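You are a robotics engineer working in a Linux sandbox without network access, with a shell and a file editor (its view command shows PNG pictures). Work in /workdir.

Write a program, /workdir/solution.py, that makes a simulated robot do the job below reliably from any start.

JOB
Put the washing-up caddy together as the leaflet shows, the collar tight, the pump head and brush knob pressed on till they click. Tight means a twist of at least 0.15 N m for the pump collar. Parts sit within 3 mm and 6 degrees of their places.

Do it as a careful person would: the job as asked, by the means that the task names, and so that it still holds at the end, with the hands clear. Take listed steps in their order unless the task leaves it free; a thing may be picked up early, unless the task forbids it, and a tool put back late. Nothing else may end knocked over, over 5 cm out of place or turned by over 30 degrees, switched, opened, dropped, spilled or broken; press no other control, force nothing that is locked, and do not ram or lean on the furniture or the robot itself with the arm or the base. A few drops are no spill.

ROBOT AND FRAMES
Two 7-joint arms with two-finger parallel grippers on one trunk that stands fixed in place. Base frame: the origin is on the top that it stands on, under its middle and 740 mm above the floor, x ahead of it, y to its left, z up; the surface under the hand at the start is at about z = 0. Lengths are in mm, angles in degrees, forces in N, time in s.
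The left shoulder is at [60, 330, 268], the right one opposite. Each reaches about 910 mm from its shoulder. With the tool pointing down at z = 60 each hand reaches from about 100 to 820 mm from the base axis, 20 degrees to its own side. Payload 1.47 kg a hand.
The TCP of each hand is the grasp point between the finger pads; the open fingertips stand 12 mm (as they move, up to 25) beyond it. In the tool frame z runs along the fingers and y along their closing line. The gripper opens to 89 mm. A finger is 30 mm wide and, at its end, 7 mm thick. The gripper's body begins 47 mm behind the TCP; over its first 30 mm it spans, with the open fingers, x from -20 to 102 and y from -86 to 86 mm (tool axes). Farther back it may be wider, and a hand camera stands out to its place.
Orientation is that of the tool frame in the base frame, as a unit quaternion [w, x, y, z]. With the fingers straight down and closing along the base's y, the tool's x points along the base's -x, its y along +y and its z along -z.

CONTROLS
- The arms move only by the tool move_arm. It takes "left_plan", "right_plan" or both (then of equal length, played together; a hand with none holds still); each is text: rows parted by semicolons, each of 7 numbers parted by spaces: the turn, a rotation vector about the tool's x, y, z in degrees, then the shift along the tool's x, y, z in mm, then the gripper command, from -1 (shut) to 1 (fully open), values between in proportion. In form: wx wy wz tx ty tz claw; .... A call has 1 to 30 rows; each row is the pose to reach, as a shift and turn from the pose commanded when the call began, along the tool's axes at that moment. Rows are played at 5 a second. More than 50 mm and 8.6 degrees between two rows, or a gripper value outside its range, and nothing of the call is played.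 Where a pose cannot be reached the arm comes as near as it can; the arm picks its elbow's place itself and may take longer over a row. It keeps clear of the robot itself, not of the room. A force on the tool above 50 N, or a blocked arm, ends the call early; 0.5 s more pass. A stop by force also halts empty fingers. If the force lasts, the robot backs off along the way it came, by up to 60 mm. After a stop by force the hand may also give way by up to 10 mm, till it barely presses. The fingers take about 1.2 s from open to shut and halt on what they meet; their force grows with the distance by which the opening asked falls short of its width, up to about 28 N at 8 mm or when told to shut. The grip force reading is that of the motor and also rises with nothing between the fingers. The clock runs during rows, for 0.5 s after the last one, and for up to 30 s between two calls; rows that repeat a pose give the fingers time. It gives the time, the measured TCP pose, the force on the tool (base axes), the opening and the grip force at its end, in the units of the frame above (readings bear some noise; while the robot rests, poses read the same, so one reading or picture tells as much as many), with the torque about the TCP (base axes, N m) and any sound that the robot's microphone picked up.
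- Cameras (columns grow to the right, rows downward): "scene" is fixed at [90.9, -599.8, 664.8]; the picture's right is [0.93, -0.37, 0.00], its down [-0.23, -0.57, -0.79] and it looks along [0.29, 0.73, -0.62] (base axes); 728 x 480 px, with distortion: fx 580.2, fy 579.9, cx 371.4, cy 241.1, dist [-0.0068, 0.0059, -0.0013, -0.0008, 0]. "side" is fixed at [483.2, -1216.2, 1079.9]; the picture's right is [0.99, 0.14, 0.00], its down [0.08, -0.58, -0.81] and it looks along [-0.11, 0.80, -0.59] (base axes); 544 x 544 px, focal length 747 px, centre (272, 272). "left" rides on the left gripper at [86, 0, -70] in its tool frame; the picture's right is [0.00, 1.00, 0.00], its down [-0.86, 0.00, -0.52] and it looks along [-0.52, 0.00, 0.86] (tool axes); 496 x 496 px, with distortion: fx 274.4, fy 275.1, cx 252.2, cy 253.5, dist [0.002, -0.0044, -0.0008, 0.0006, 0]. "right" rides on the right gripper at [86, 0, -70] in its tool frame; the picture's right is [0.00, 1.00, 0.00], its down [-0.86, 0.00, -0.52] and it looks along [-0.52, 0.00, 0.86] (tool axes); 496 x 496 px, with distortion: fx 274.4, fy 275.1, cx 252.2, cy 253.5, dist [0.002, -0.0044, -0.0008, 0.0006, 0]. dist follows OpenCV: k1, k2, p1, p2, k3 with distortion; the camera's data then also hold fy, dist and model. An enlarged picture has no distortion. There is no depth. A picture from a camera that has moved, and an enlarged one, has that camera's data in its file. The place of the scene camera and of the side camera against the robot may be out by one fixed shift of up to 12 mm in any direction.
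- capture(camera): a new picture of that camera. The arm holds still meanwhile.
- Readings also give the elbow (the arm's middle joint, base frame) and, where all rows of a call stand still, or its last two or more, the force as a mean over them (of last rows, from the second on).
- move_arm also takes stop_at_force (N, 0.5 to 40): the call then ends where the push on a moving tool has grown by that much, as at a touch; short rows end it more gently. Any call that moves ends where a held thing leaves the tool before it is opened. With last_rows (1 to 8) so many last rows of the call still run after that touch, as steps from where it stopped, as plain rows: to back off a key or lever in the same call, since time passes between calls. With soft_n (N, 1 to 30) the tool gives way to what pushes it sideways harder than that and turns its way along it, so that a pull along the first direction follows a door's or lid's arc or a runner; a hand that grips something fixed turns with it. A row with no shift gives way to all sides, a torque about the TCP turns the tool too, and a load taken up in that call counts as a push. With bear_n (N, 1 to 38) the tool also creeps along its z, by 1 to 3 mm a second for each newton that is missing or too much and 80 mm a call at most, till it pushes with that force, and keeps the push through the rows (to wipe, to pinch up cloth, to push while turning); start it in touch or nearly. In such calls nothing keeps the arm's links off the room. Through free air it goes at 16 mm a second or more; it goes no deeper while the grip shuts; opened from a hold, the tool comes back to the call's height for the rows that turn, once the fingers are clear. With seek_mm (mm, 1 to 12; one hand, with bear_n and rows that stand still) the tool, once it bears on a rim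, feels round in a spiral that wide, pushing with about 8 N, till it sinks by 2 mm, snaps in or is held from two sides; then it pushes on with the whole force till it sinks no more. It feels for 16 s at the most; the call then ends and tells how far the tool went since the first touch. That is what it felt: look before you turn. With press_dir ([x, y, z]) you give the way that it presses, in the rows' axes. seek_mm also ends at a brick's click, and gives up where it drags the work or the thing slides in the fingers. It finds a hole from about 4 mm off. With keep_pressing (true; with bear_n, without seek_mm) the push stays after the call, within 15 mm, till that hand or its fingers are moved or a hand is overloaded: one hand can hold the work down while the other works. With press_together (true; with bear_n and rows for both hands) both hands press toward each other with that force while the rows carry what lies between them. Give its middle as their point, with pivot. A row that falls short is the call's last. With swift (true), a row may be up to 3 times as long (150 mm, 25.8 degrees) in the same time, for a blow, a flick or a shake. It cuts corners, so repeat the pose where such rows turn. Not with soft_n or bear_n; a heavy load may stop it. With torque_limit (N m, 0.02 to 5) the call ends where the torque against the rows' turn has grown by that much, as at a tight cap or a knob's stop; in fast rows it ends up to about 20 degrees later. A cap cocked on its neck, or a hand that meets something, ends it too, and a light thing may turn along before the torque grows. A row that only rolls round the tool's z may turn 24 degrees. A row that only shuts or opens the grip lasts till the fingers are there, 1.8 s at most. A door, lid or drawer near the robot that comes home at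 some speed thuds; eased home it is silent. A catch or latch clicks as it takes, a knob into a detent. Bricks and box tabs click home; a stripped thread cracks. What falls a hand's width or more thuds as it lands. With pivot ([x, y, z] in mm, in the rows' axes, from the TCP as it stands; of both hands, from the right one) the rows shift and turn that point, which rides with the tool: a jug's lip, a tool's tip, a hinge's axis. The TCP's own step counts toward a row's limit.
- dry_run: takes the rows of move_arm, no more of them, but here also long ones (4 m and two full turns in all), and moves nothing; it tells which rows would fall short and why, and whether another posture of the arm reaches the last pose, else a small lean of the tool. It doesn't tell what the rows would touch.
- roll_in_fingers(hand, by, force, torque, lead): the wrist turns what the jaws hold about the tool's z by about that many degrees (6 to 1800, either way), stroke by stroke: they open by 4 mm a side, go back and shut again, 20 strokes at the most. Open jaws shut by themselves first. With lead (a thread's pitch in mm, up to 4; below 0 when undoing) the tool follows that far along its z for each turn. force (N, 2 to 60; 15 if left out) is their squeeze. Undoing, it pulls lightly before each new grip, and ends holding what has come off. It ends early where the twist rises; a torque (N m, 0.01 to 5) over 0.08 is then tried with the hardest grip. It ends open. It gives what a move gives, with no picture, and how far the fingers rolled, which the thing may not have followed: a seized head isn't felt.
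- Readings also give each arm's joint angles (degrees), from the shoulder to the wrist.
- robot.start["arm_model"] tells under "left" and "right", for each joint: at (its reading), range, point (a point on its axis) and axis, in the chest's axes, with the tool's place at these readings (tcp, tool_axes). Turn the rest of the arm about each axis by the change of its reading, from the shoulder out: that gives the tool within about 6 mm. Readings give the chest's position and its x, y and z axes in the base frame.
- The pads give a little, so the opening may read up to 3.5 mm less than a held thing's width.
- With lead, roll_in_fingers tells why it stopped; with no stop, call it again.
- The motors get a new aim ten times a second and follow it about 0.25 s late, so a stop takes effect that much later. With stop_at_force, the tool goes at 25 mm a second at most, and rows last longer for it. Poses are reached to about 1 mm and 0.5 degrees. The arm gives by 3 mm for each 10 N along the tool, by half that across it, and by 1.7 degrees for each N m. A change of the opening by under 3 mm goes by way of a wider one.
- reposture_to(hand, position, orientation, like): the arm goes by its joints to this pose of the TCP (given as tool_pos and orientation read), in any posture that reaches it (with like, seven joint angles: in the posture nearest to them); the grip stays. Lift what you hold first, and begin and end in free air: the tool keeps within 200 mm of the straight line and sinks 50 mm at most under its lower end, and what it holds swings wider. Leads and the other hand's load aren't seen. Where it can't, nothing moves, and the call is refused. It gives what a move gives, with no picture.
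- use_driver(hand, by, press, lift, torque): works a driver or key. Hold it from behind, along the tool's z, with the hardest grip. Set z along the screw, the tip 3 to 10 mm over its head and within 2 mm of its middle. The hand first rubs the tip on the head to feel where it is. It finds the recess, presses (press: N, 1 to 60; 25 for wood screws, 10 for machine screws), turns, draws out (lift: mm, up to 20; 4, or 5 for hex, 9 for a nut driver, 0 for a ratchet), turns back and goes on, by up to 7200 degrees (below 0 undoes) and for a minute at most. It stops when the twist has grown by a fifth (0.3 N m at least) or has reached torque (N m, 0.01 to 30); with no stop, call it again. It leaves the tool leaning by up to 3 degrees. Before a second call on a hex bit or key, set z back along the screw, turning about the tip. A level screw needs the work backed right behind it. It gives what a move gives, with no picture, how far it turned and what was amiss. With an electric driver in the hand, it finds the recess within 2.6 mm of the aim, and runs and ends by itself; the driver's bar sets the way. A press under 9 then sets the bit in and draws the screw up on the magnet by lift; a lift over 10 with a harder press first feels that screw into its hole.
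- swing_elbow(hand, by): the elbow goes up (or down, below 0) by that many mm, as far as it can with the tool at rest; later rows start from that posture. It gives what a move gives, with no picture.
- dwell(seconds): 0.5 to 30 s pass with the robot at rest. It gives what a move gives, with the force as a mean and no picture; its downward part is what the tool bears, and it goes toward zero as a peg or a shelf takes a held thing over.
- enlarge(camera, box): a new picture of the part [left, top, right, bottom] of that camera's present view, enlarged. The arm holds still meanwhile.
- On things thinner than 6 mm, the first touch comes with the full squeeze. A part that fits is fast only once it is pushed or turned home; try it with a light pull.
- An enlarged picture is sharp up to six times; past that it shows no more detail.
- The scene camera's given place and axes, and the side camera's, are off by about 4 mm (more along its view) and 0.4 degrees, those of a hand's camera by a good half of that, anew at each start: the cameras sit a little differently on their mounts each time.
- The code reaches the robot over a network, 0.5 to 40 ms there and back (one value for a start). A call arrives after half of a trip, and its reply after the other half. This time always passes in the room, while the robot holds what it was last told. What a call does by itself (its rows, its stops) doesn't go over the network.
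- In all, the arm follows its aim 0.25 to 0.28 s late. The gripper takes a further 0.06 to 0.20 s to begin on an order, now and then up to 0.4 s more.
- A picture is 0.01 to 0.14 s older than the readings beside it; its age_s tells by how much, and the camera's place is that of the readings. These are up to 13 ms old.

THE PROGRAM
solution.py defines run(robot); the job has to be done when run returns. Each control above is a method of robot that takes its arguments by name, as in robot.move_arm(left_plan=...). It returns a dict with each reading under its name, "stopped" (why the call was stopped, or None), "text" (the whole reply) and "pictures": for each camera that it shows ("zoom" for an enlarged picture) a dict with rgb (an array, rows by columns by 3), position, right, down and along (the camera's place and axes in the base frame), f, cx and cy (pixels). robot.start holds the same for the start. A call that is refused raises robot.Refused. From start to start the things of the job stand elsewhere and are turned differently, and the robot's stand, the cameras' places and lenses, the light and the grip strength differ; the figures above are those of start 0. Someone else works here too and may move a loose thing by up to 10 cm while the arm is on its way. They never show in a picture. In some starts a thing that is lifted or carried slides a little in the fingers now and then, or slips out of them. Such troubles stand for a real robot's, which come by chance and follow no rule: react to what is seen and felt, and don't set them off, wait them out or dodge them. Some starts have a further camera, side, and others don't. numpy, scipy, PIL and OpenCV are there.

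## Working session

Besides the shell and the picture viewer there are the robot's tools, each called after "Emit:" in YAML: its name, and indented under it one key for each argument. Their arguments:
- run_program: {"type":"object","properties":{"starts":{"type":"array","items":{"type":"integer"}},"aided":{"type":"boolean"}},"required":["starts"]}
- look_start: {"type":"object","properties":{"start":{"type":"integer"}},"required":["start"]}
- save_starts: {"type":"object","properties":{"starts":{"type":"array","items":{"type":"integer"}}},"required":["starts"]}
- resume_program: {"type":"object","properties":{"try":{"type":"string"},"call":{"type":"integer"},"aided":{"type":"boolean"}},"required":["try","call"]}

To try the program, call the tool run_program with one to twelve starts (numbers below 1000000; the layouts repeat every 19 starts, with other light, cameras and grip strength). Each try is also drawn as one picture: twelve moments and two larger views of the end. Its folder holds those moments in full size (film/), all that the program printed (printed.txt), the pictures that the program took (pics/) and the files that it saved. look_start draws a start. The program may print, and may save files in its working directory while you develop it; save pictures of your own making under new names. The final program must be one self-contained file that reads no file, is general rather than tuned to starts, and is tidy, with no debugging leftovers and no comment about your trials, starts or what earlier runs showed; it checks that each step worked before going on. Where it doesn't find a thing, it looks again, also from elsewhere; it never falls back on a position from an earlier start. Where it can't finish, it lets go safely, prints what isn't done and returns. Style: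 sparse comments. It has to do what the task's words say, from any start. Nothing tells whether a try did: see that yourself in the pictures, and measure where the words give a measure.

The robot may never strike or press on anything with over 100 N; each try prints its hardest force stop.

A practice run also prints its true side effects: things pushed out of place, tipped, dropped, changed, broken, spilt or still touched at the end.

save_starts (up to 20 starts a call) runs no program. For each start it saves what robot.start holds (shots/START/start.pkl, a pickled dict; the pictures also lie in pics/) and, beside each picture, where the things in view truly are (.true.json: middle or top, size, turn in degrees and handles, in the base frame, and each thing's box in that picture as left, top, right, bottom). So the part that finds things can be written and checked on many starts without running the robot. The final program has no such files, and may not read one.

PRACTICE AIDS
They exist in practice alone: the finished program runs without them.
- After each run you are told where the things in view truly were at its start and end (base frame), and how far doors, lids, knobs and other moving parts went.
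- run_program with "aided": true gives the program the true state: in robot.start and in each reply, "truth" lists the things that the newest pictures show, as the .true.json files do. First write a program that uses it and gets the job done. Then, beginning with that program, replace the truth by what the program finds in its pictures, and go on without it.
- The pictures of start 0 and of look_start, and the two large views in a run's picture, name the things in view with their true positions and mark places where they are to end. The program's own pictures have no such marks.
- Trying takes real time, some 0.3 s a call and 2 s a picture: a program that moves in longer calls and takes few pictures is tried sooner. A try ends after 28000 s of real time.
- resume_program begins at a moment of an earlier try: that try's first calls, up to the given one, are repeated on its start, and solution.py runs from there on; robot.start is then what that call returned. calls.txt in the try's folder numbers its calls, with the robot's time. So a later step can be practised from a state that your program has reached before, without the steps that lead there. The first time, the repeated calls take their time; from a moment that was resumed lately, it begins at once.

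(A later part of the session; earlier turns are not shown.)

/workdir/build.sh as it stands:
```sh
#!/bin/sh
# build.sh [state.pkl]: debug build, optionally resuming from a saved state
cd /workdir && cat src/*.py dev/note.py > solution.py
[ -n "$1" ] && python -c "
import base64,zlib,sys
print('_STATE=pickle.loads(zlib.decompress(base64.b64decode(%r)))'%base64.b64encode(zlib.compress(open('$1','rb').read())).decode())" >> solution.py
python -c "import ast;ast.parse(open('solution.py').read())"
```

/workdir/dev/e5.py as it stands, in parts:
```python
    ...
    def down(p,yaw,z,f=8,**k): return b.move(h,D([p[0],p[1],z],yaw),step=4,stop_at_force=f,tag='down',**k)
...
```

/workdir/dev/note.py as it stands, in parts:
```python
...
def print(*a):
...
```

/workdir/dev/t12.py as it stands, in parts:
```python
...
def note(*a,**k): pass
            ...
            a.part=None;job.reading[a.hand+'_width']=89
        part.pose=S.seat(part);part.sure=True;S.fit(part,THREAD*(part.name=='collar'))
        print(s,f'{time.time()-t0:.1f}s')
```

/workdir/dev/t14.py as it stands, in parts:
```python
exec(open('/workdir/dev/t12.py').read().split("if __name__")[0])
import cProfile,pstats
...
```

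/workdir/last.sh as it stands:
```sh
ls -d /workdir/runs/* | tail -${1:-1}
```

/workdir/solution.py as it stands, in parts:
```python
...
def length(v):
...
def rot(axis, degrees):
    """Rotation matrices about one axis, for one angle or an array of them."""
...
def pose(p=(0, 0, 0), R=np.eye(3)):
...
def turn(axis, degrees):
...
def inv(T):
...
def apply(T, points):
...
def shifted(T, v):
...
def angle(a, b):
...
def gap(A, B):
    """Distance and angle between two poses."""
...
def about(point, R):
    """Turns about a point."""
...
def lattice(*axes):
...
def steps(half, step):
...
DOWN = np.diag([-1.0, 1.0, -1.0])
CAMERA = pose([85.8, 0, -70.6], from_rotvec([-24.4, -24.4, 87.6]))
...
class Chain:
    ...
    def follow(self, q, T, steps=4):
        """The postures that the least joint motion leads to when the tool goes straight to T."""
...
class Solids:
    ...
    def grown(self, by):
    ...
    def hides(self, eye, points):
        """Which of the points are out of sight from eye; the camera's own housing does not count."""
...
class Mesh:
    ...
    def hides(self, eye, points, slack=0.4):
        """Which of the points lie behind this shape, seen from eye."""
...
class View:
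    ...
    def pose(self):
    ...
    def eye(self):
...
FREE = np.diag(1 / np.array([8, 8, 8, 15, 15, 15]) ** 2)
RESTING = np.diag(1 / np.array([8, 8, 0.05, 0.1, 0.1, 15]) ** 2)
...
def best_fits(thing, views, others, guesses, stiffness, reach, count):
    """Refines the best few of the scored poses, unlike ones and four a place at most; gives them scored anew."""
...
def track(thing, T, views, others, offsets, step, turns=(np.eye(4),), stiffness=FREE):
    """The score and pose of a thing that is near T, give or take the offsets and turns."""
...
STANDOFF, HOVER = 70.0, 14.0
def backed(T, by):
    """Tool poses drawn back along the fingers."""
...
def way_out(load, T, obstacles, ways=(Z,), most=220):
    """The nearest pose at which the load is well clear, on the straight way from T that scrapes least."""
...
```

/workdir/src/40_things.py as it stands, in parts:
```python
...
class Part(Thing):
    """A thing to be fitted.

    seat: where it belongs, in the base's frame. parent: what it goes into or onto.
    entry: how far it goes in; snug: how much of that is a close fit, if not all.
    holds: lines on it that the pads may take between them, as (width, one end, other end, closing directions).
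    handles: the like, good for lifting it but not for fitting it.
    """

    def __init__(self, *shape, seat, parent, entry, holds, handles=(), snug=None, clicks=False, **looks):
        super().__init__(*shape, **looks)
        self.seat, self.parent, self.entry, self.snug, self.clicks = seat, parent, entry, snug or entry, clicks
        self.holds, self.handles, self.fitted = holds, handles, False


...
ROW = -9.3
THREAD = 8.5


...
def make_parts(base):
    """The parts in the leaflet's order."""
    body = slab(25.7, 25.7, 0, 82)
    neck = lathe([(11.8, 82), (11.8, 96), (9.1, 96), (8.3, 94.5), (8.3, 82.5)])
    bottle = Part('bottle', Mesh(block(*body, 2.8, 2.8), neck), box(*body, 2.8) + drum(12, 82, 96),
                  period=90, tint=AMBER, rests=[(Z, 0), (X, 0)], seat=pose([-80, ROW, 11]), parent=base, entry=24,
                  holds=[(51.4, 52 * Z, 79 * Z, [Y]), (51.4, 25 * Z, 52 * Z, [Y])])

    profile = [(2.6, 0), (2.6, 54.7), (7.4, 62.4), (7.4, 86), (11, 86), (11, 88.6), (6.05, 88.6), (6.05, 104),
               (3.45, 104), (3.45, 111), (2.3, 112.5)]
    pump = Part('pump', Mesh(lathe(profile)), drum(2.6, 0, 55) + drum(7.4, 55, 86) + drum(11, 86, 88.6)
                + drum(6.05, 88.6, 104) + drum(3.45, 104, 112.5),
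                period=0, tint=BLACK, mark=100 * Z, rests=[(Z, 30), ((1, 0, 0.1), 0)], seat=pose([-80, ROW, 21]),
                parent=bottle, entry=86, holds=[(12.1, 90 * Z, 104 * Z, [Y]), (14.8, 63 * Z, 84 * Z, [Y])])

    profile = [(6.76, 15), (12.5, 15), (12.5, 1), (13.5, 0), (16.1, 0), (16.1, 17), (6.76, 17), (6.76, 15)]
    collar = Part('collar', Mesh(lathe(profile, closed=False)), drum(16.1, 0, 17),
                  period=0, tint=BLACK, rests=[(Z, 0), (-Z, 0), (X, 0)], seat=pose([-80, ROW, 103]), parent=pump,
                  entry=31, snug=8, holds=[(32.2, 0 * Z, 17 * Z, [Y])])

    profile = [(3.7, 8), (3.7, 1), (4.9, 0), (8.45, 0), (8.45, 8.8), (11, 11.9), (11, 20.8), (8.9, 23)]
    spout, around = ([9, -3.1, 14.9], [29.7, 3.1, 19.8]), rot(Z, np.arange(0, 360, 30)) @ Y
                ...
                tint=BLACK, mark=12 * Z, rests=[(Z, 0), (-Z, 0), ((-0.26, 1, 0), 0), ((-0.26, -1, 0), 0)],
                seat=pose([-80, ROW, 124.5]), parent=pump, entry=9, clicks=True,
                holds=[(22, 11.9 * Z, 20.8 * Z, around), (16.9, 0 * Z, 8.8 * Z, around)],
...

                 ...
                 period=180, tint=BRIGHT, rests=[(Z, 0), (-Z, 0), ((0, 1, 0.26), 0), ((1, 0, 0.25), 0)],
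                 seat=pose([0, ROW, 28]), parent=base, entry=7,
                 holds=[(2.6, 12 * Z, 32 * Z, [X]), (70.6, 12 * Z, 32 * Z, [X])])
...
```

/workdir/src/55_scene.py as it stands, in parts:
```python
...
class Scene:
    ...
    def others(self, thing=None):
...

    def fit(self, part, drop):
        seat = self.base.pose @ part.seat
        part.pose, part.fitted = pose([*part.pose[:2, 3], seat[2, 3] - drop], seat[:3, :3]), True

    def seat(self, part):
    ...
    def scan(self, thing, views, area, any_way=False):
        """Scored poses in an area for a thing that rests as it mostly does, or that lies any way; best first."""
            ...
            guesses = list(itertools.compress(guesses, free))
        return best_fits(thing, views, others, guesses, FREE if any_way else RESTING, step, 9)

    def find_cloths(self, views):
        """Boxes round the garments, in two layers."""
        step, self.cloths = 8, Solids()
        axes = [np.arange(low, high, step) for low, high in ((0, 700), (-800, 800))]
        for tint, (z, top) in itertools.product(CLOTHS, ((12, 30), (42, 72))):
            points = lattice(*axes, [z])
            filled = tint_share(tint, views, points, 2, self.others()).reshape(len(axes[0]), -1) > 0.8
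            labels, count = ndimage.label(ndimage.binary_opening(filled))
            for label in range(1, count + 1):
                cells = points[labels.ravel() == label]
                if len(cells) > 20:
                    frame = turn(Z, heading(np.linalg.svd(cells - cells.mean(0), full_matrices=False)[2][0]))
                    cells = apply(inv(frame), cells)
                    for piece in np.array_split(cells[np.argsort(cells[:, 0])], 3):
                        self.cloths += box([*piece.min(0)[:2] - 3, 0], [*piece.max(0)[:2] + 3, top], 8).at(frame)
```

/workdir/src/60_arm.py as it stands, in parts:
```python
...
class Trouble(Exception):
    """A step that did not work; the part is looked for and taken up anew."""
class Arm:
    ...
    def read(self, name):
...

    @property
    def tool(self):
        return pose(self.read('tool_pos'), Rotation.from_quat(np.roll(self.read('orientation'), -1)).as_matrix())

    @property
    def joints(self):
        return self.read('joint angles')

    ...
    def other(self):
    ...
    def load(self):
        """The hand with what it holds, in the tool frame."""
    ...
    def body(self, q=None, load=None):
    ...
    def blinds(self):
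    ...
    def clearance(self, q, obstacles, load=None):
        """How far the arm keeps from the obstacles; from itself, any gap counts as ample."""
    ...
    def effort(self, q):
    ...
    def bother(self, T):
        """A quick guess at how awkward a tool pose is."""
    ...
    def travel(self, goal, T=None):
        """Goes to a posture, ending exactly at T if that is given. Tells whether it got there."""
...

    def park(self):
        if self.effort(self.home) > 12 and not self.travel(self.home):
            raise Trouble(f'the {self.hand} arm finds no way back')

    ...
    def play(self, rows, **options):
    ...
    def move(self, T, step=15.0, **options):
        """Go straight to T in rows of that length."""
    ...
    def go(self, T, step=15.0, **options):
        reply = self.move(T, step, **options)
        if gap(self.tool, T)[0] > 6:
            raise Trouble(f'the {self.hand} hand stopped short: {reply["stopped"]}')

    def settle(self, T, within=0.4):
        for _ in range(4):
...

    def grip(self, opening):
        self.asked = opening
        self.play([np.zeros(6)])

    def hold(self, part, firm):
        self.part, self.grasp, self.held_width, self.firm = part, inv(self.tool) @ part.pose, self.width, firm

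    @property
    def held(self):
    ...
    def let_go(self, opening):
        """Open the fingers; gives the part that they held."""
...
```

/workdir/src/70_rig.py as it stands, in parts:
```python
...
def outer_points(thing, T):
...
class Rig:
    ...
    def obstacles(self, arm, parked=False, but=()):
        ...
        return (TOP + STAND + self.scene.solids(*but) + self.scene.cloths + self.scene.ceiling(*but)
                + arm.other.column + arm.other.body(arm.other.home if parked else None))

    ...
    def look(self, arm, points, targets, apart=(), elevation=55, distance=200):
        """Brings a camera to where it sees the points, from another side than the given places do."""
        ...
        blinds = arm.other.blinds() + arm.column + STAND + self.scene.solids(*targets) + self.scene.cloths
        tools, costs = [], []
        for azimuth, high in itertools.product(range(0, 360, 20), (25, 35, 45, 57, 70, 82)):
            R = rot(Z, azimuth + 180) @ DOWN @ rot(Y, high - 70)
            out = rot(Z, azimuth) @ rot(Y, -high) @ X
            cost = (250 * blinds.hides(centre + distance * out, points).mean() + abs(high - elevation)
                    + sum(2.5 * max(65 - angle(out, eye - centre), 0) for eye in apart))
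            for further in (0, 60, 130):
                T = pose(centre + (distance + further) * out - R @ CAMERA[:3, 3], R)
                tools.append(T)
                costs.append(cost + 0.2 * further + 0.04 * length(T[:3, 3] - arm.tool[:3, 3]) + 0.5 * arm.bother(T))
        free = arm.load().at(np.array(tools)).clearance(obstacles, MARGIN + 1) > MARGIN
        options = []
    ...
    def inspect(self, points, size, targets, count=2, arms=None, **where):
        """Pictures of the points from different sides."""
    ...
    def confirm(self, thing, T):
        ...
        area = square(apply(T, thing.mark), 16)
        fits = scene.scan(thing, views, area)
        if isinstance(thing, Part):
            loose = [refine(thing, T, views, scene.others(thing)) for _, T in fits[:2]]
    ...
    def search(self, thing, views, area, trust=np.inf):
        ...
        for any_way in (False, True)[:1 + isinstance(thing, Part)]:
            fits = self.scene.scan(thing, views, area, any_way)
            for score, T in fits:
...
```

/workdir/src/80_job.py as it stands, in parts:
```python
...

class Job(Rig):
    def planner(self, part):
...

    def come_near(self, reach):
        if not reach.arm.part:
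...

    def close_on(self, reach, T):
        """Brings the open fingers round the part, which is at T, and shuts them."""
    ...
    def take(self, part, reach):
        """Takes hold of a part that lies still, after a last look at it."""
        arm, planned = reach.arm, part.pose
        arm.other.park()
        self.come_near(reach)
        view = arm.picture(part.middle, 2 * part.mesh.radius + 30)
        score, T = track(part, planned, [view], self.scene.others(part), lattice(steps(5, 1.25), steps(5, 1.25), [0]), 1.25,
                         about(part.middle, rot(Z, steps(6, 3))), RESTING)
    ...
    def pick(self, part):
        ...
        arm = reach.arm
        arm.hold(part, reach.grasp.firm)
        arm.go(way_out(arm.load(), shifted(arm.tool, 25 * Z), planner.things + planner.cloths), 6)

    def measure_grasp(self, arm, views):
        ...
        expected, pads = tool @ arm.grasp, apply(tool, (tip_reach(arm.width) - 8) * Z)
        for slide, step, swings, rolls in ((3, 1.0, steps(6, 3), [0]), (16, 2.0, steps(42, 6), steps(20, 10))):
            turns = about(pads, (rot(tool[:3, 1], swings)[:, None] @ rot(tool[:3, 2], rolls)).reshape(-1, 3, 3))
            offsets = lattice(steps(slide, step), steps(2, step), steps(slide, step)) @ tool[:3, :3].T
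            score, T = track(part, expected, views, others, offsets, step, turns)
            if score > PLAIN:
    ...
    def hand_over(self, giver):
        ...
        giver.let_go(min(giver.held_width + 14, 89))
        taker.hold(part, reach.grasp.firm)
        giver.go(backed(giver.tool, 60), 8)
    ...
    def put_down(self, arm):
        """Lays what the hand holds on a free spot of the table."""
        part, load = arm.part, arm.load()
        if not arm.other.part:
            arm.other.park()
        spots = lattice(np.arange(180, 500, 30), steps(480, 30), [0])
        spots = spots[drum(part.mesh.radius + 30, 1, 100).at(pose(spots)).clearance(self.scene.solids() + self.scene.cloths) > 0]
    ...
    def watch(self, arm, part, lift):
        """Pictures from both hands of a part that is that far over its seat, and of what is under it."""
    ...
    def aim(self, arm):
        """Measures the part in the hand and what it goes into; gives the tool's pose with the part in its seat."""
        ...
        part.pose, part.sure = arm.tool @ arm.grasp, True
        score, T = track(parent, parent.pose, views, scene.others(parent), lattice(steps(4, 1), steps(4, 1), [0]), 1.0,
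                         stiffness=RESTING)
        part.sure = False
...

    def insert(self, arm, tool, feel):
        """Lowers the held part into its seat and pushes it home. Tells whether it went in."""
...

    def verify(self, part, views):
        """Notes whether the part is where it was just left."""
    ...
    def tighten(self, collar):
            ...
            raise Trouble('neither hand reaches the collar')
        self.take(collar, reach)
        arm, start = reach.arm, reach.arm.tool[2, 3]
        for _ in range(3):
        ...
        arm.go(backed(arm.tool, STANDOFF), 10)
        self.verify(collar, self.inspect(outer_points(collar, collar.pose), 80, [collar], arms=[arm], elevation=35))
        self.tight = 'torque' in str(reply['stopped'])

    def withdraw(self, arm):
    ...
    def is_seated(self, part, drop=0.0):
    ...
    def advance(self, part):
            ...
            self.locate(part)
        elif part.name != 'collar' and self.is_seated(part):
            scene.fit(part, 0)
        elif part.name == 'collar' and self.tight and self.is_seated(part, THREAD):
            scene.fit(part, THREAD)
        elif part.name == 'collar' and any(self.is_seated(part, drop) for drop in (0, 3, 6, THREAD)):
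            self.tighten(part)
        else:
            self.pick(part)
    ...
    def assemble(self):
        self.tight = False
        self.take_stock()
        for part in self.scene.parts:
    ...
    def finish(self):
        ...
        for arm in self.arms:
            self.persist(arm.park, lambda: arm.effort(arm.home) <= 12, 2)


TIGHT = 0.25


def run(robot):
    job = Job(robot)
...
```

```bash
cd /workdir; d=$(./last.sh 2>/dev/null || sh last.sh); echo $d; cut -c1-170 $d/notes.txt | tail -n +14 | head -90
```

```text
/workdir/runs/021_start3
#13 c55 150s pick bottle 0.08 [351.6 273.1 161.9] z[   0    0 -100] x71 left w51.4 tilt0 c8
#14 c60 183s take bottle 0.73 [351.1 273.5  14. ] z[  0   0 100] x72
# c71 refused right [ 58.  32.  22.  82. -11. 103.   2.] it found no way there; nothing moved
# c72 refused right [ 58.  32.  22.  82. -11. 103.   2.] it found no way there; nothing moved
# c73 refused right [ 58.  32.  22.  82. -11. 103.   2.] it found no way there; nothing moved
#15 c80 230s parent base 0.55 d[ 0.8  0.1 -0. ] r[-0.  -0.   0.5]
#16 c80 230s in hand bottle 0.77 d[ 0.6  0.2 -0.6] r[-0.2 -0.3 -1.1]
#17 c88 243s lowered bottle 21.03 d[-0.2  0.5 21. ] r[-0.  -0.   0.1] 
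#18 c91 247s parent base 0.59 d[-0.6 -0.2 -0. ] r[-0.  -0.  -0.3]
#19 c91 247s in hand bottle 0.78 d[-0.2 -0.2  0.5] r[-0.2  0.   1. ]
#20 c98 266s lowered bottle 0.18 d[0.3 0.2 0.2] r[-0.1 -0.1  0.4] 
#21 c99 268s pushed bottle 0.18 d[0.3 0.2 0.2] r[-0.1  0.   0.3] 
#22 c103 276s verify bottle 0.73 d[-0.1  0.1 -0.2] r[-0.1 -0.  -0.6]
#23 c103 276s pick pump 1.60 [422.  198.9 202.9] z[   0    0 -100] x-1 left w12.1 tilt0 c6
#24 c110 294s take pump 0.64 [421.5 199.5  18. ] z[  0   0 100] x-3
#25 c124 341s parent bottle 0.73 d[ 0.1  0.2 -0. ] r[0.  0.  0.7]
#26 c124 341s in hand pump 0.55 d[-1.4 -0.2 -0.5] r[ 0.5  0.5 -0. ]
#27 c132 367s lowered pump -0.46 d[ 0.2  1.5 -0.5] r[-0.2  0.3  0.1] 
#28 c133 372s pushed pump -0.36 d[ 0.5  0.4 -0.4] r[-0.1  0.3  0.1] 
#29 c137 380s verify pump 0.66 d[ 0.1  0.1 -1.4] r[-0.1  0.2 -0. ]
#30 c137 380s pick collar 4.80 [270.1 245.  110. ] z[   0    0 -100] x165 right w32.2 tilt0 c20
#31 c145 398s take collar 0.77 [270.5 244.9  14. ] z[  0   0 100] x1
#32 c158 433s parent pump 0.68 d[ 0.4 -0.2 -0. ] r[-0.  0. -0.]
#33 c158 434s in hand collar 0.67 d[ 0.3 -0.1  1. ] r[-0.5 -0.3 -0. ]
#34 c165 454s lowered collar -0.32 d[-0.1  0.3 -0.3] r[-0.2 -0.1  0. ] 
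#35 c169 462s verify collar 0.77 d[-0.3  0.6 -0.7] r[-0.1 -0.1 -0. ]
#36 c174 472s take collar 0.76 [178.   11.3 102.3] z[  0   0 100] x1
#37 c179 553s rolled collar 5.20 [177.3  12.1 124.6] z[   0    0 -100] x-15
   c180 roll_in_fingers the twist at the wrist rose to the torque asked for []
#38 c180 635s rolled collar 7.20 [176.4  10.5 122.6] z[   1    0 -100] x24 the twist at the wrist rose to the torque asked for
#39 c186 648s verify collar 0.74 d[-0.9  0.6 -8.1] r[0.1 0.1 0. ]
#40 c186 648s pick pump head 0.00 [486.    1.8 104.3] z[   0    0 -100] x-100 right w22 tilt0 c10
#41 c189 656s take pump head 0.74 [485.9   1.9   0. ] z[  0   0 100] x82
#42 c203 695s parent pump 0.50 d[-0.9  0.9  0. ] r[ 0. -0.  0.]
#43 c203 696s in hand pump head 0.57 d[-0.1  0.3  0.2] r[ -0.1   0.5 -15.7]
>> Trying again: the pump head has shifted in the fingers
#44 c212 721s parent pump 0.47 d[-0.1  0.3 -0. ] r[-0. -0. -0.]
#45 c212 721s in hand pump head 0.59 d[ 0.1  0.6 -0.3] r[ 0.2 -0.2  0. ]
#46 c219 740s lowered pump head 6.13 d[-0.2  0.1  6.1] r[ 0.2 -0.1  0.3] 
   c220 move_arm None ['heard: snap']
#47 c220 747s pushed pump head 0.43 d[0.6 1.7 0.4] r[ 0.6 -0.2  0.3] heard: snap
>> Trying again: the right hand stopped short: None
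#48 c233 788s search pump head 0.35 [156.1 -18.1  46. ] z[-99  16   0] x81
#49 c242 810s confirm pump head 0.26 [151.2  -2.4  59.2] z[-88  16 -44] x119
#50 c242 822s search pump head 0.26 [211.8  12.3  54.4] z[13 99 -3] x4
#51 c249 861s confirm pump head 0.23 [198.5  25.9  36.6] z[ 98 -15 -16] x-99
#52 c291 964s search pump head 0.39 [ 302.8 -283.4   35. ] z[ 99 -15   0] x81
#53 c297 1001s confirm pump head 0.21 [ 305.2 -283.9   35. ] z[100   5   0] x-87
#54 c297 1001s search pump head 0.38 [161.6 -29.8  46. ] z[14 99  0] x-8
#55 c303 1026s confirm pump head 0.32 [175.9 -21.1  46.3] z[-10 -89 -44] x-18
#56 c303 1280s search pump head 0.45 [ 289.8 -287.2   30.2] z[-97 -12  22] x99
#57 c310 1325s confirm pump head 0.26 [ 290.8 -295.1   32.4] z[-12  99  11] x9
#58 c310 1325s search pump head 0.29 [ 312.1 -263.    23.8] z[  2 100  -2] x179
#59 c317 1352s confirm pump head 0.17 [ 311.3 -223.2   24.3] z[  0 -99 -14] x-176
#60 c343 1395s search pump head 0.38 [ 289.6 -265.    35. ] z[-99  15   0] x-99
#61 c349 1419s confirm pump head 0.23 [ 275.7 -278.3   47.7] z[-72  -4 -69] x90
#62 c349 1419s search pump head 0.35 [ 289.1 -285.5   35. ] z[-99  16   0] x-99
#63 c356 1441s confirm pump head 0.25 [ 277.9 -292.5   48.2] z[-90   0 -43] x74
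#64 c356 1642s search pump head 0.44 [532.9  -6.2  20.9] z[-91   3 -42] x-95
#65 c364 1671s confirm pump head 0.22 [502.9 -22.4   5.9] z[100   0  10] x89
#66 c364 1671s search pump head 0.42 [ 533.6 -162.1   22.8] z[-66  -2 -75] x-104
#67 c370 1689s confirm pump head 0.20 [ 533.3 -158.9   27.3] z[-97  -1 -22] x83
>> Stopping: the pump head is not to be found
>> Not done: pump head, grate, brush head, knob, rail
```

```bash
cd /workdir; python dev/st.py 021 15 16 42 43; sed -n 66,103p runs/021_start3/trace.txt | cut -c1-150
```

```text
c66 move_arm  | r [320.3, -499.8, 379.6] w88.9 F[-0.2, 0.0, 0.1]
c67 reposture_to hand=left like=[ 35. -21.   6. 156.   3.  45.  69.] | l [303.0, 124.8, 128.8] w52.0 F[0.5, 0.0, -0.1]
c68 reposture_to hand=left like=[ 60. -18.   9. 151.   4.  46.  57.] | l [179.2, 11.0, 137.7] w52.0 F[-0.5, -1.1, -0.6]
c69 move_arm stop_at_force=6 | l [179.4, 11.7, 128.4] w52.0 F[-0.4, -0.2, -0.4]
c70 reposture_to hand=right like=[-2. -5. -1. 95. -1. 98. 68.] | r [471.0, -357.9, 387.0] w88.9 F[0.4, 0.0, -0.8]
c71 reposture_to hand=right like=[ 28.  22.  -1.  69.  -2. 105.  48.] | r [515.1, -107.5, 336.7] w88.9 F[-0.7, 0.3, 0.6]
c72 reposture_to hand=right like=[ 43.  27.  11.  76.  -7. 104.  25.] | r [377.9, 40.5, 253.5] w88.9 F[0.7, 0.4, 0.1]
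c73 reposture_to hand=right like=[ 50.  30.  18.  79. -10. 103.  14.] | r [290.9, 87.0, 217.6] w88.9 F[-0.6, 0.4, -0.4]
c74 reposture_to hand=right like=[ 47.  27.  17.  79. -10. 106.  10.] | r [314.7, 62.8, 242.8] w88.9 F[0.4, 0.8, 0.9]
c75 reposture_to hand=right like=[ 42.  14.   3. 108. -47.  55. -40.] | r [543.0, -2.9, 229.9] w88.9 F[0.2, 0.1, 0.1]
c76 reposture_to hand=right like=[ 37.   0. -10. 136. -83.   4. -91.] | r [500.1, -39.5, 188.0] w88.9 F[-1.0, 0.2, 0.0]
c77 reposture_to hand=right like=[  32.  -13.  -24.  165. -120.  -47. -141.] | r [189.4, -93.8, 164.1] w88.9 F[-0.3, -0.2, 0.3]
c78 reposture_to hand=right like=[  37.   -5.  -22.  166. -104.  -44. -153.] | r [188.9, -57.9, 138.7] w88.9 F[-0.2, -0.2, -0.1]
c79 enlarge camera=left box=[123 127 381 384]
c80 enlarge camera=right box=[139 105 362 328]
c81 move_arm  | l [179.2, 10.7, 119.9] w52.0 F[0.1, -0.2, -0.9]
c82 move_arm  | l [179.4, 10.0, 120.1] w52.0 F[0.6, 0.1, -1.2]
c83 move_arm stop_at_force=5 | l [181.4, 9.6, 116.8] w52.0 F[-0.6, 0.7, -0.7]
c84 move_arm  | l [180.2, 10.2, 116.7] w52.0 F[0.1, 0.0, -0.7]
c85 move_arm  | l [179.9, 9.2, 116.6] w52.0 F[0.7, 0.2, -0.3]
c86 move_arm  | l [180.6, 10.1, 117.5] w52.0 F[-0.9, -0.5, -0.4]
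c87 move_arm  | l [179.2, 10.7, 116.1] w52.0 F[-0.4, 0.1, -1.4]
c88 move_arm stop_at_force=5 | l [179.7, 10.5, 111.7] w52.0 F[-0.5, 0.8, 0.4] STOP stopped in row 4 (left hand): the force on the tool changed 
c89 move_arm stop_at_force=6 | l [179.5, 9.3, 128.1] w52.0 F[-0.3, -0.6, -0.6]
c90 enlarge camera=left box=[121 126 379 384]
c91 enlarge camera=right box=[138 104 362 328]
c92 move_arm  | l [179.1, 10.2, 119.3] w52.0 F[0.7, 0.7, -0.8]
c93 move_arm stop_at_force=5 | l [179.2, 10.1, 116.8] w52.0 F[-0.2, -0.5, -1.0]
c94 move_arm  | l [179.3, 9.9, 116.3] w52.0 F[0.5, -0.5, -0.6]
c95 move_arm  | l [179.6, 10.4, 115.9] w52.0 F[-0.1, -0.9, -1.5]
c96 move_arm  | l [179.2, 10.1, 116.2] w52.0 F[-0.3, 0.6, -0.2]
c97 move_arm  | l [179.3, 10.2, 116.3] w52.0 F[0.4, -0.4, -0.5]
c98 move_arm stop_at_force=5 | l [179.7, 10.4, 90.3] w52.0 F[0.4, 0.2, 1.3] STOP stopped in row 15 (left hand): the force on the tool changed
c99 move_arm stop_at_force=12 | l [179.7, 10.4, 90.3] w52.0 F[-0.6, 1.9, 1.2] STOP stopped in row 4 (left hand): the force on the tool changed 
c100 move_arm  | l [178.7, 10.5, 90.2] w62.6 F[0.9, -0.3, -0.1]
c101 move_arm  | l [181.1, 10.4, 160.3] w62.6 F[0.2, -0.1, 0.1]
c102 enlarge camera=left box=[150 121 354 324]
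c103 enlarge camera=right box=[142  82 360 301]
```

View /workdir/v/n.png

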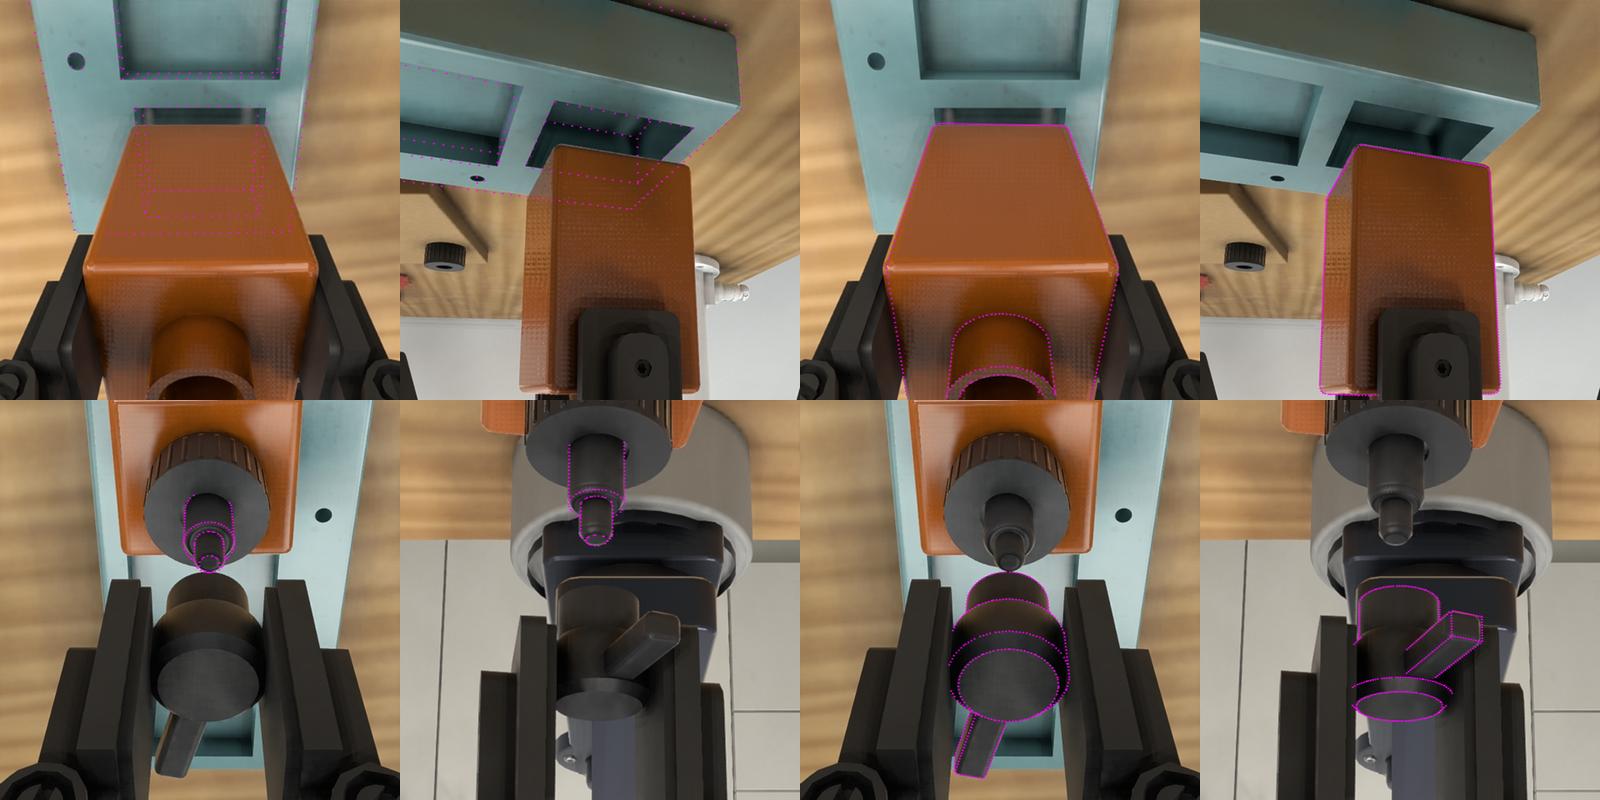

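```bash
cd /workdir; python - <<'E'
import collections
L=[l.split() for l in open('runs/021_start3/calls.txt')][:222]
t0=0;S=collections.Counter();C=collections.Counter()
for l in L:
    t=float(l[1]);S[l[3]]+=t-t0;C[l[3]]+=1;t0=t
print(S,C,t0)
print([ (l[0],l[1]) for l in L[::10]])
E
sed -n 1,56p runs/021_start3/trace.txt | cut -c1-110 | awk 'NR<8 || NR>30'; sed -n 217,226p runs/021_start3/trace.txt | cut -c1-150
```

```text
Counter({'reposture_to': 200.1999999999999, 'move_arm': 128.00000000000003, 'roll_in_fingers': 80.0, 'enlarge': 0.7000000000000313}) Counter({'move_arm': 94, 'reposture_to': 83, 'enlarge': 43, 'roll_in_fingers': 2}) 408.9
[('1', '1.0'), ('11', '17.0'), ('21', '29.2'), ('31', '42.1'), ('41', '58.2'), ('51', '75.1'), ('61', '118.8'), ('71', '133.1'), ('81', '146.4'), ('91', '153.6'), ('101', '167.6'), ('111', '182.2'), ('121', '200.2'), ('131', '207.7'), ('141', '225.7'), ('151', '241.1'), ('161', '252.7'), ('171', '264.9'), ('181', '353.1'), ('191', '367.7'), ('201', '383.7'), ('211', '395.8'), ('221', '406.6')]
c1 move_arm  | l [365.4, 143.3, 370.3] w89.0 F[0.0, 0.3, -0.3]
c2 move_arm  | l [365.4, 143.4, 370.0] w89.0 F[-0.2, 0.2, 0.0]
c3 move_arm  | r [426.2, -178.0, 371.3] w88.9 F[-1.1, 0.2, 0.2]
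c4 move_arm  | r [426.4, -178.1, 370.8] w88.9 F[0.0, 0.0, 0.9]
c5 reposture_to hand=right like=[ 44. -27. -31. 113. -12.  90. -65.] | r [421.8, -310.8, 384.2] w88.9 F[0.1, -
c6 reposture_to hand=right like=[  6. -29. -16. 117.  -6.  90.  11.] | r [381.3, -418.7, 389.5] w88.9 F[0.6, 1
c7 reposture_to hand=right like=[-33. -31.  -0. 121.  -0.  91.  87.] | r [319.9, -500.1, 379.6] w88.9 F[0.2, -
c31 reposture_to hand=right like=[  14.   -9.   29.  100.    5.   88. -118.] | r [359.5, -19.4, 385.1] w88.9 F
c32 enlarge camera=right box=[  0   0 298 298]
c33 enlarge camera=right box=[198   0 496 298]
c34 reposture_to hand=right like=[ -9. -20.  14. 110.   2.  89. -15.] | r [427.7, -285.4, 388.2] w88.9 F[-1.0,
c35 reposture_to hand=right like=[-33. -31.  -0. 121.  -0.  91.  87.] | r [319.6, -500.0, 380.0] w88.9 F[0.7, 
c36 reposture_to hand=left like=[ -2. -24.   6. 128.   9.  77.  80.] | l [407.9, 270.3, 296.5] w89.0 F[0.3, -0
c37 reposture_to hand=left like=[ 29. -16.  13. 136.  18.  63.  72.] | l [304.6, 45.7, 212.0] w89.0 F[0.6, -0.
c38 enlarge camera=left box=[127  75 377 325]
c39 reposture_to hand=left like=[ 43. -13.  14. 133.   4.  64.   4.] | l [259.7, 10.3, 207.7] w89.0 F[-0.1, 0.
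c40 reposture_to hand=left like=[ 58. -10.  15. 130. -10.  65. -63.] | l [214.1, -29.0, 212.1] w89.0 F[0.2, -0
c41 enlarge camera=left box=[126  72 377 323]
c42 reposture_to hand=left like=[65. 24. -8. 89.  2. 92. -3.] | l [307.6, -76.8, 195.1] w89.0 F[0.2, 0.0, -1.2
c43 enlarge camera=left box=[128  74 378 325]
c44 reposture_to hand=left like=[ 31.   6.  -4. 100.   1.  91.  27.] | l [441.5, 125.1, 280.7] w89.0 F[0.1, 0.
c45 reposture_to hand=left like=[ -1. -13.  -2. 110.   0.  91.  57.] | l [434.2, 346.8, 343.1] w89.0 F[0.6, 0.
c46 reposture_to hand=left like=[-33. -31.  -0. 121.  -0.  91.  87.] | l [321.3, 499.3, 379.6] w89.0 F[0.5, 0.
c47 reposture_to hand=right like=[  6. -23.  -1. 128.   7.  76.  82.] | r [414.2, -267.3, 297.6] w88.9 F[-0.7,
c48 reposture_to hand=right like=[ 45. -14.  -1. 135.  14.  61.  77.] | r [303.8, -30.5, 211.4] w88.9 F[0.4, 0
c49 enlarge camera=right box=[127  74 378 325]
c50 reposture_to hand=right like=[ 58. -14.   1. 135.   0.  61.  -1.] | r [253.8, -2.8, 205.9] w88.9 F[-0.3, 0
c51 reposture_to hand=right like=[ 73. -14.   2. 135. -14.  61. -78.] | r [204.2, 27.2, 211.0] w88.9 F[-1.1, 0
c52 enlarge camera=right box=[126  73 377 324]
c53 reposture_to hand=right like=[ 62.   6.   6. 110.  -9.  77. -38.] | r [254.4, 67.5, 214.2] w88.9 F[0.7, 0.
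c54 reposture_to hand=right like=[53. 27.  8. 85. -3. 93.  2.] | r [306.8, 91.4, 194.9] w88.9 F[-0.5, -0.9, -0
c55 enlarge camera=right box=[127  74 378 325]
c56 reposture_to hand=right like=[ 10.  -2.   4. 103.  -2.  92.  45.] | r [461.2, -234.1, 317.5] w88.9 F[0.6, 
c217 move_arm  | r [178.6, 12.5, 170.3] w21.7 F[0.5, -0.4, 0.4]
c218 move_arm  | r [178.2, 11.3, 170.2] w21.7 F[0.0, 0.1, 0.6]
c219 move_arm stop_at_force=5 | r [177.6, 11.9, 165.8] w21.7 F[0.2, 0.1, -0.7] STOP stopped in row 5 (right hand): the force on the tool changed
c220 move_arm stop_at_force=22 | r [178.4, 13.5, 160.1] w21.7 F[-2.3, -4.3, 15.0]
c221 move_arm  | r [178.3, 13.3, 160.1] w31.7 F[-0.1, 0.0, -0.3]
c222 move_arm  | r [176.8, 11.0, 220.7] w31.7 F[0.3, 0.2, -0.4]
c223 reposture_to hand=right like=[  78.  -24.   -1.  137.   -1.   66. -110.] | r [141.6, 11.3, 246.2] w31.7 F[-0.5, -0.6, 0.6]
c224 reposture_to hand=right like=[  80.  -51.    8.  121.  -16.   85. -107.] | r [121.9, -61.4, 510.7] w31.7 F[0.3, 0.0, -0.7]
c225 reposture_to hand=right like=[ 43. -45.   5. 121. -11.  87. -43.] | r [285.1, -142.0, 464.7] w31.7 F[-0.3, 0.3, 0.5]
c226 reposture_to hand=right like=[  5. -38.   2. 121.  -6.  89.  22.] | r [363.4, -312.8, 420.4] w31.7 F[0.0, 0.3, -0.1]
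```

```bash
cd /workdir; python - <<'E'
p='src/40_things.py';s=open(p).read()
s=s.replace('''    handles: the like, good for lifting it but not for fitting it.
    """

    def __init__(self, *shape, seat, parent, entry, holds, handles=(), snug=None, clicks=False, **looks):
        super().__init__(*shape, **looks)
        self.seat, self.parent, self.entry, self.snug, self.clicks = seat, parent, entry, snug or entry, clicks
        self.holds, self.handles, self.fitted = holds, handles, False
''','''    handles: the like, good for lifting it but not for fitting it. flat: whether the pads lie on flat faces.
    push: the force that takes it home. thread: how far it is then screwed down.
    """

    def __init__(self, *shape, seat, parent, entry, holds, handles=(), flat=False, snug=None, push=12, thread=0, **looks):
        super().__init__(*shape, **looks)
        self.seat, self.parent, self.entry, self.snug = seat, parent, entry, snug or entry
        self.holds, self.handles, self.flat, self.push, self.thread = holds, handles, flat, push, thread
        self.clicks = push >= CLICK
        self.fitted = self.tight = False
''')
s=s.replace("THREAD = 8.5\n","CLICK = 22\n")
s=s.replace("parent=base, entry=24,\n","parent=base, entry=24,\n                  flat=True,").replace("flat=True,                  holds","flat=True, holds")
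s=s.replace("entry=31, snug=8,","entry=31, snug=8, push=0, thread=8.5,").replace("clicks=True","push=CLICK")
s=s.replace("parent=base, entry=7,","parent=base, entry=7, flat=True,")
open(p,'w').write(s)

p='src/55_scene.py';s=open(p).read()
s=s.replace('''    def fit(self, part, drop):
        seat = self.base.pose @ part.seat
        part.pose, part.fitted = pose([*part.pose[:2, 3], seat[2, 3] - drop], seat[:3, :3]), True
''','''    def fit(self, part):
        seat = self.base.pose @ part.seat
        part.pose, part.fitted = pose([*part.pose[:2, 3], seat[2, 3] - part.thread], seat[:3, :3]), True
''')
s=s.replace('''        return best_fits(thing, views, others, guesses, FREE if any_way else RESTING, step, 9)
''','''        return best_fits(thing, views, others, guesses, FREE if any_way else RESTING, step, 9)

    def on_seat(self, part, views):
        """The scored pose of a part that is in its seat or partly so."""
        seat = self.seat(part)
        offsets = lattice(steps(2, 2), steps(2, 2), np.arange(-part.thread, min(part.entry, 30) + 2, 2))
        turns = about(seat[:3, 3], rot(Z, steps(180 * (part.period == 360), 10)))
        return track(part, seat, views, self.others(part), offsets, 2.0, turns)

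    def candidates(self, thing, views, area, any_way=False):
        fits = self.scan(thing, views, area, any_way)
        if isinstance(thing, Part) and not any_way and self.base.sure and getattr(thing.parent, 'fitted', True):
            xy = self.seat(thing)[:2, 3]
            if (xy > area[0] - 10).all() and (xy < area[1] + 10).all():
                fits.append(self.on_seat(thing, views))
        return sorted(fits, key=lambda fit: -fit[0])
''')
open(p,'w').write(s)

p='src/60_arm.py';s=open(p).read()
s=s.replace('''        reply = self.move(T, step, **options)
        if gap(self.tool, T)[0] > 6:
''','''        reply = self.move(T, step, **options)
        if gap(self.tool, T)[0] > 4 and not reply['stopped']:
            reply = self.move(T, 4, stop_at_force=6)
        if gap(self.tool, T)[0] > 6:
''')
s=s.replace('''    def settle(self''','''    def press(self, depth, step, force):
        """Goes down by that much or till the force is reached, and leaves no load on the tool."""
        deep = shifted(self.tool, -depth * Z)
        if not self.move(deep, step, stop_at_force=force)['stopped'] and self.tool[2, 3] - deep[2, 3] > 3.5:
            self.move(shifted(self.tool, (self.tool[2, 3] - deep[2, 3] - 1) * Z), 3)

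    def settle(self''')
s=s.replace('''    def grip(self, opening):
        self.asked = opening
        self.play([np.zeros(6)])

    def hold(self, part, firm):
        self.part, self.grasp, self.held_width, self.firm = part, inv(self.tool) @ part.pose, self.width, firm
''','''    def grip(self, opening):
        self.asked = opening
        if abs(self.width - opening) > 1.2:
            self.play([np.zeros(6)])

    def hold(self, part, grasp):
        self.part, self.grasp, self.held_width, self.firm = part, inv(grasp.tool), self.width, grasp.firm
''')
s=s.replace('''    def park(self):
        if self.effort(self.home) > 12 and not self.travel(self.home):
''','''    @property
    def parked(self):
        return self.effort(self.home) < 12

    def park(self):
        if not self.parked and not self.part and not self.travel(self.home):
''')
open(p,'w').write(s)

p='src/70_rig.py';s=open(p).read()
s=s.replace("arm.other.body(arm.other.home if parked else None))","arm.other.body(arm.other.home if parked else None).grown(10))")
s=s.replace('''            if not arm.other.part:
                arm.other.park()
''','''            arm.other.park()
''')
a=s.index("        for azimuth, high in itertools.product");b=s.index("        free = arm.load()")
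s=s[:a]+'''        for azimuth, high in itertools.product(range(0, 360, 20), (25, 35, 45, 57, 70, 82)):
            out = rot(Z, azimuth) @ rot(Y, -high) @ X
            cost = (250 * blinds.hides(centre + distance * out, points).mean() + abs(high - elevation)
                    + sum(2.5 * max(65 - angle(out, eye - centre), 0) for eye in apart))
            for further, roll in itertools.product((0, 60, 130), (0, 50, -50)):
                R = rot(out, roll) @ rot(Z, azimuth + 180) @ DOWN @ rot(Y, high - 70)
                T = pose(centre + (distance + further) * out - R @ CAMERA[:3, 3], R)
                tools.append(T)
                costs.append(cost + 0.2 * further + 0.08 * abs(roll) + 0.06 * length(T[:3, 3] - now) + arm.bother(T))
'''+s[b:]
s=s.replace("        tools, costs = [], []\n","        tools, costs, now = [], [], arm.tool[:3, 3]\n")
s=s.replace("fits = scene.scan(thing, views, area)\n","fits = scene.candidates(thing, views, area)\n").replace("fits = self.scene.scan(thing, views, area, any_way)","fits = self.scene.candidates(thing, views, area, any_way)")
open(p,'w').write(s)

p='src/80_job.py';s=open(p).read()
a=s.index("    def come_near(self");b=s.index("    def close_on(self")
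s=s[:a]+'''    def come_near(self, reach, tool):
        """Brings a hand to the start of its straight way to that pose; the other arm makes room if need be."""
        arm = reach.arm
        if not arm.part:
            arm.grip(reach.opening)
        work = arm.body(reach.posture) + arm.body(arm.chain.follow(reach.posture, tool))
        if work.clearance(arm.other.body()) < 25 or not arm.travel(reach.posture, reach.before):
            arm.other.park()
            if not arm.travel(reach.posture, reach.before):
                raise Trouble(f'the {arm.hand} arm finds no way to its work')

'''+s[b:]
s=s.replace('''        arm.other.park()
        self.come_near(reach)
        view =''','''        self.come_near(reach, planned @ reach.grasp.tool)
        view =''')
s=s.replace("arm.hold(part, reach.grasp.firm)","arm.hold(part, reach.grasp)").replace("taker.hold(part, reach.grasp.firm)","taker.hold(part, reach.grasp)")
s=s.replace('''        arm.go(way_out(arm.load(), shifted(arm.tool, 25 * Z), planner.things + planner.cloths), 6)''','''        arm.go(way_out(arm.load(), shifted(arm.tool, 40 * Z), planner.things + planner.cloths), 6)''')
s=s.replace('''        for slide, step, swings, rolls in ((3, 1.0, steps(6, 3), [0]), (16, 2.0, steps(42, 6), steps(20, 10))):
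            turns = about(pads, (rot(tool[:3, 1], swings)[:, None] @ rot(tool[:3, 2], rolls)).reshape(-1, 3, 3))
''','''        stiffness = FREE.copy()
        stiffness[3:, 3:] += 400 * part.flat * (np.eye(3) - np.outer(tool[:3, 1], tool[:3, 1]))
        spins = steps(20 * (part.period == 360), 5)
        for slide, step, swings, rolls in ((3, 1.0, steps(6, 3), [0]), (16, 2.0, steps(42, 6), steps(20 * (not part.flat), 10))):
            turns = about(pads, (rot(tool[:3, 1], swings)[:, None] @ rot(tool[:3, 2], rolls)).reshape(-1, 3, 3))
            if step < 2:
                turns = (turns[:, None] @ expected @ turn(Z, spins) @ inv(expected)).reshape(-1, 4, 4)
''').replace("track(part, expected, views, others, offsets, step, turns)","track(part, expected, views, others, offsets, step, turns, stiffness)")
s=s.replace('''        self.come_near(reach)
        middle = apply''','''        self.come_near(reach, giver.tool @ planned @ reach.grasp.tool)
        middle = apply''')
s=s.replace('''        if not arm.other.part:
            arm.other.park()
        spots''','''        spots''')
s=s.replace('''        self.come_near(reach)
        arm.move(shifted(reach.grasp.tool, -12 * Z), 5, stop_at_force=4)
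''','''        self.come_near(reach, reach.grasp.tool)
        arm.press(arm.tool[2, 3] - reach.grasp.tool[2, 3] + 12, 5, 4)
''')
s=s.replace('''        score, T = track(parent, parent.pose, views, scene.others(parent), lattice(steps(4, 1), steps(4, 1), [0]), 1.0,
                         stiffness=RESTING)''','''        score, T = track(parent, parent.pose, views, scene.others(parent), lattice(steps(4, 1), steps(4, 1), [0]), 1.0,
                         stiffness=RESTING + np.diag([0, 0, 0, 0, 0, 60]))''')
a=s.index("    def insert(self");b=s.index("    def verify(self")
s=s[:a]+'''    def insert(self, arm, tool):
        """Lowers the held part into its seat and pushes it home. Tells whether it went in."""
        part = arm.part

        def short():
            return arm.tool[2, 3] - tool[2, 3]

        mouth = shifted(tool, (part.snug + 2) * Z)
        if part.entry > part.snug:
            arm.settle(shifted(tool, (part.entry + 4) * Z), 1.0)
        if not arm.move(mouth, 3, stop_at_force=5)['stopped']:
            arm.settle(mouth, 0.4)
            arm.press(short() + 3, 2, 5)
        note('lowered', part, short(), arm.tool, was=tool)
        if short() > max(part.snug - 2 - 2 * (part.snug > 10), 2):
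            arm.play(np.zeros((3, 6)), bear_n=10, seek_mm=3, press_dir=(-arm.tool[2, :3]).tolist())
            arm.press(short() + 3, 3, 5)
            note('felt', part, short(), arm.tool, was=tool)
        if part.clicks and short() < part.snug + 1 or part.push and 0.8 < short() < part.snug - 2:
            arm.press(short() + 0.6 * part.push, 2, part.push)
            note('pushed', part, short(), arm.tool, was=tool)
        return short() < 2

    def oversee(self, arm):
        """Brings the free hand's camera to where it sees the held part over its seat."""
        part, helper, seat = arm.part, arm.other, self.scene.seat(arm.part)
        points = np.vstack([outer_points(part, shifted(seat, lift * Z)) for lift in (part.entry, part.entry + HOVER)])
        points = points[points[:, 2] < seat[2, 3] + part.entry + HOVER + 25]
        helper.grip(89)
        if not self.look(helper, points, [part.parent], [apply(arm.tool, CAMERA[:3, 3])], elevation=33):
            raise Trouble(f'the {helper.hand} hand finds no place to watch from')

    def place(self, arm, reach):
        part, tool = arm.part, reach.grasp.tool
        self.come_near(reach, tool)
        for attempt in range(3):
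            arm.move(shifted(tool, (part.entry + HOVER) * Z), 6, stop_at_force=6)
            if attempt == 0:
                self.oversee(arm)
            planned, tool = tool, self.aim(arm)
            if tool is None:
                self.withdraw(arm)
                return self.put_down(arm)
            if np.greater(gap(tool, planned), (4, 4)).any():
                return self.withdraw(arm)
            if self.insert(arm, tool):
                arm.let_go(reach.opening)
                arm.go(backed(arm.tool, STANDOFF), 8)
                return self.verify(part, self.watch(arm, part, 0))
        raise Trouble(f'the {part.name} does not go in')

'''+s[b:]
s=s.replace('''        self.take(collar, reach)
''','''        reach.arm.other.park()
        self.take(collar, reach)
''')
s=s.replace('''        self.verify(collar, self.inspect(outer_points(collar, collar.pose), 80, [collar], arms=[arm], elevation=35))
        self.tight = 'torque' in str(reply['stopped'])
''','''        collar.tight = 'torque' in str(reply['stopped'])
        self.verify(collar, self.inspect(outer_points(collar, collar.pose), 80, [collar], arms=[arm], elevation=35))
''')
s=s.replace('''        elif part.name != 'collar' and self.is_seated(part):
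            scene.fit(part, 0)
        elif part.name == 'collar' and self.tight and self.is_seated(part, THREAD):
            scene.fit(part, THREAD)
        elif part.name == 'collar' and any(self.is_seated(part, drop) for drop in (0, 3, 6, THREAD)):
            self.tighten(part)
''','''        elif self.is_seated(part, part.thread) and (part.tight or not part.thread):
            scene.fit(part)
        elif any(self.is_seated(part, drop) for drop in np.linspace(0, part.thread, 4)):
            self.tighten(part)
''')
s=s.replace("        self.tight = False\n","").replace("\nTIGHT = 0.25\n\n","").replace("class Job(Rig):","TIGHT = 0.25\n\n\nclass Job(Rig):")
s=s.replace("lambda: arm.effort(arm.home) <= 12","lambda: arm.parked")
open(p,'w').write(s)
p='dev/t12.py';s=open(p).read();s=s.replace("S.fit(part,THREAD*(part.name=='collar'))","S.fit(part)");open(p,'w').write(s)
E
tail -22 src/80_job.py; ls runs/021_start3/s*.pkl; ./build.sh runs/021_start3/s186.pkl; python - <<'E'
s=open('/workdir/solution.py').read()
s+='''
_STATE['things']['collar'].update(tight=True)
'''
open('/workdir/solution.py','w').write(s)
E
```

```text
        self.take_stock()
        for part in self.scene.parts:
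            if not self.persist(lambda: self.advance(part), lambda: part.fitted, 24):
                return

    def finish(self):
        self.recover()
        for arm in self.arms:
            self.persist(lambda: self.put_down(arm), lambda: not arm.part, 2)
        for arm in self.arms:
            self.persist(arm.park, lambda: arm.parked, 2)


def run(robot):
    job = Job(robot)
    try:
        job.assemble()
    except (Lost, Trouble, robot.Refused) as reason:
        print(f'Stopping: {reason}')
    job.finish()
    missing = [part.name for part in job.scene.parts if not part.fitted]
    print(f'Not done: {", ".join(missing)}' if missing else 'The caddy is put together.')
runs/021_start3/s103.pkl
runs/021_start3/s115.pkl
runs/021_start3/s137.pkl
runs/021_start3/s150.pkl
runs/021_start3/s169.pkl
runs/021_start3/s186.pkl
runs/021_start3/s194.pkl
runs/021_start3/s203.pkl
runs/021_start3/s222.pkl
runs/021_start3/s370.pkl
runs/021_start3/s55.pkl
runs/021_start3/s65.pkl
```

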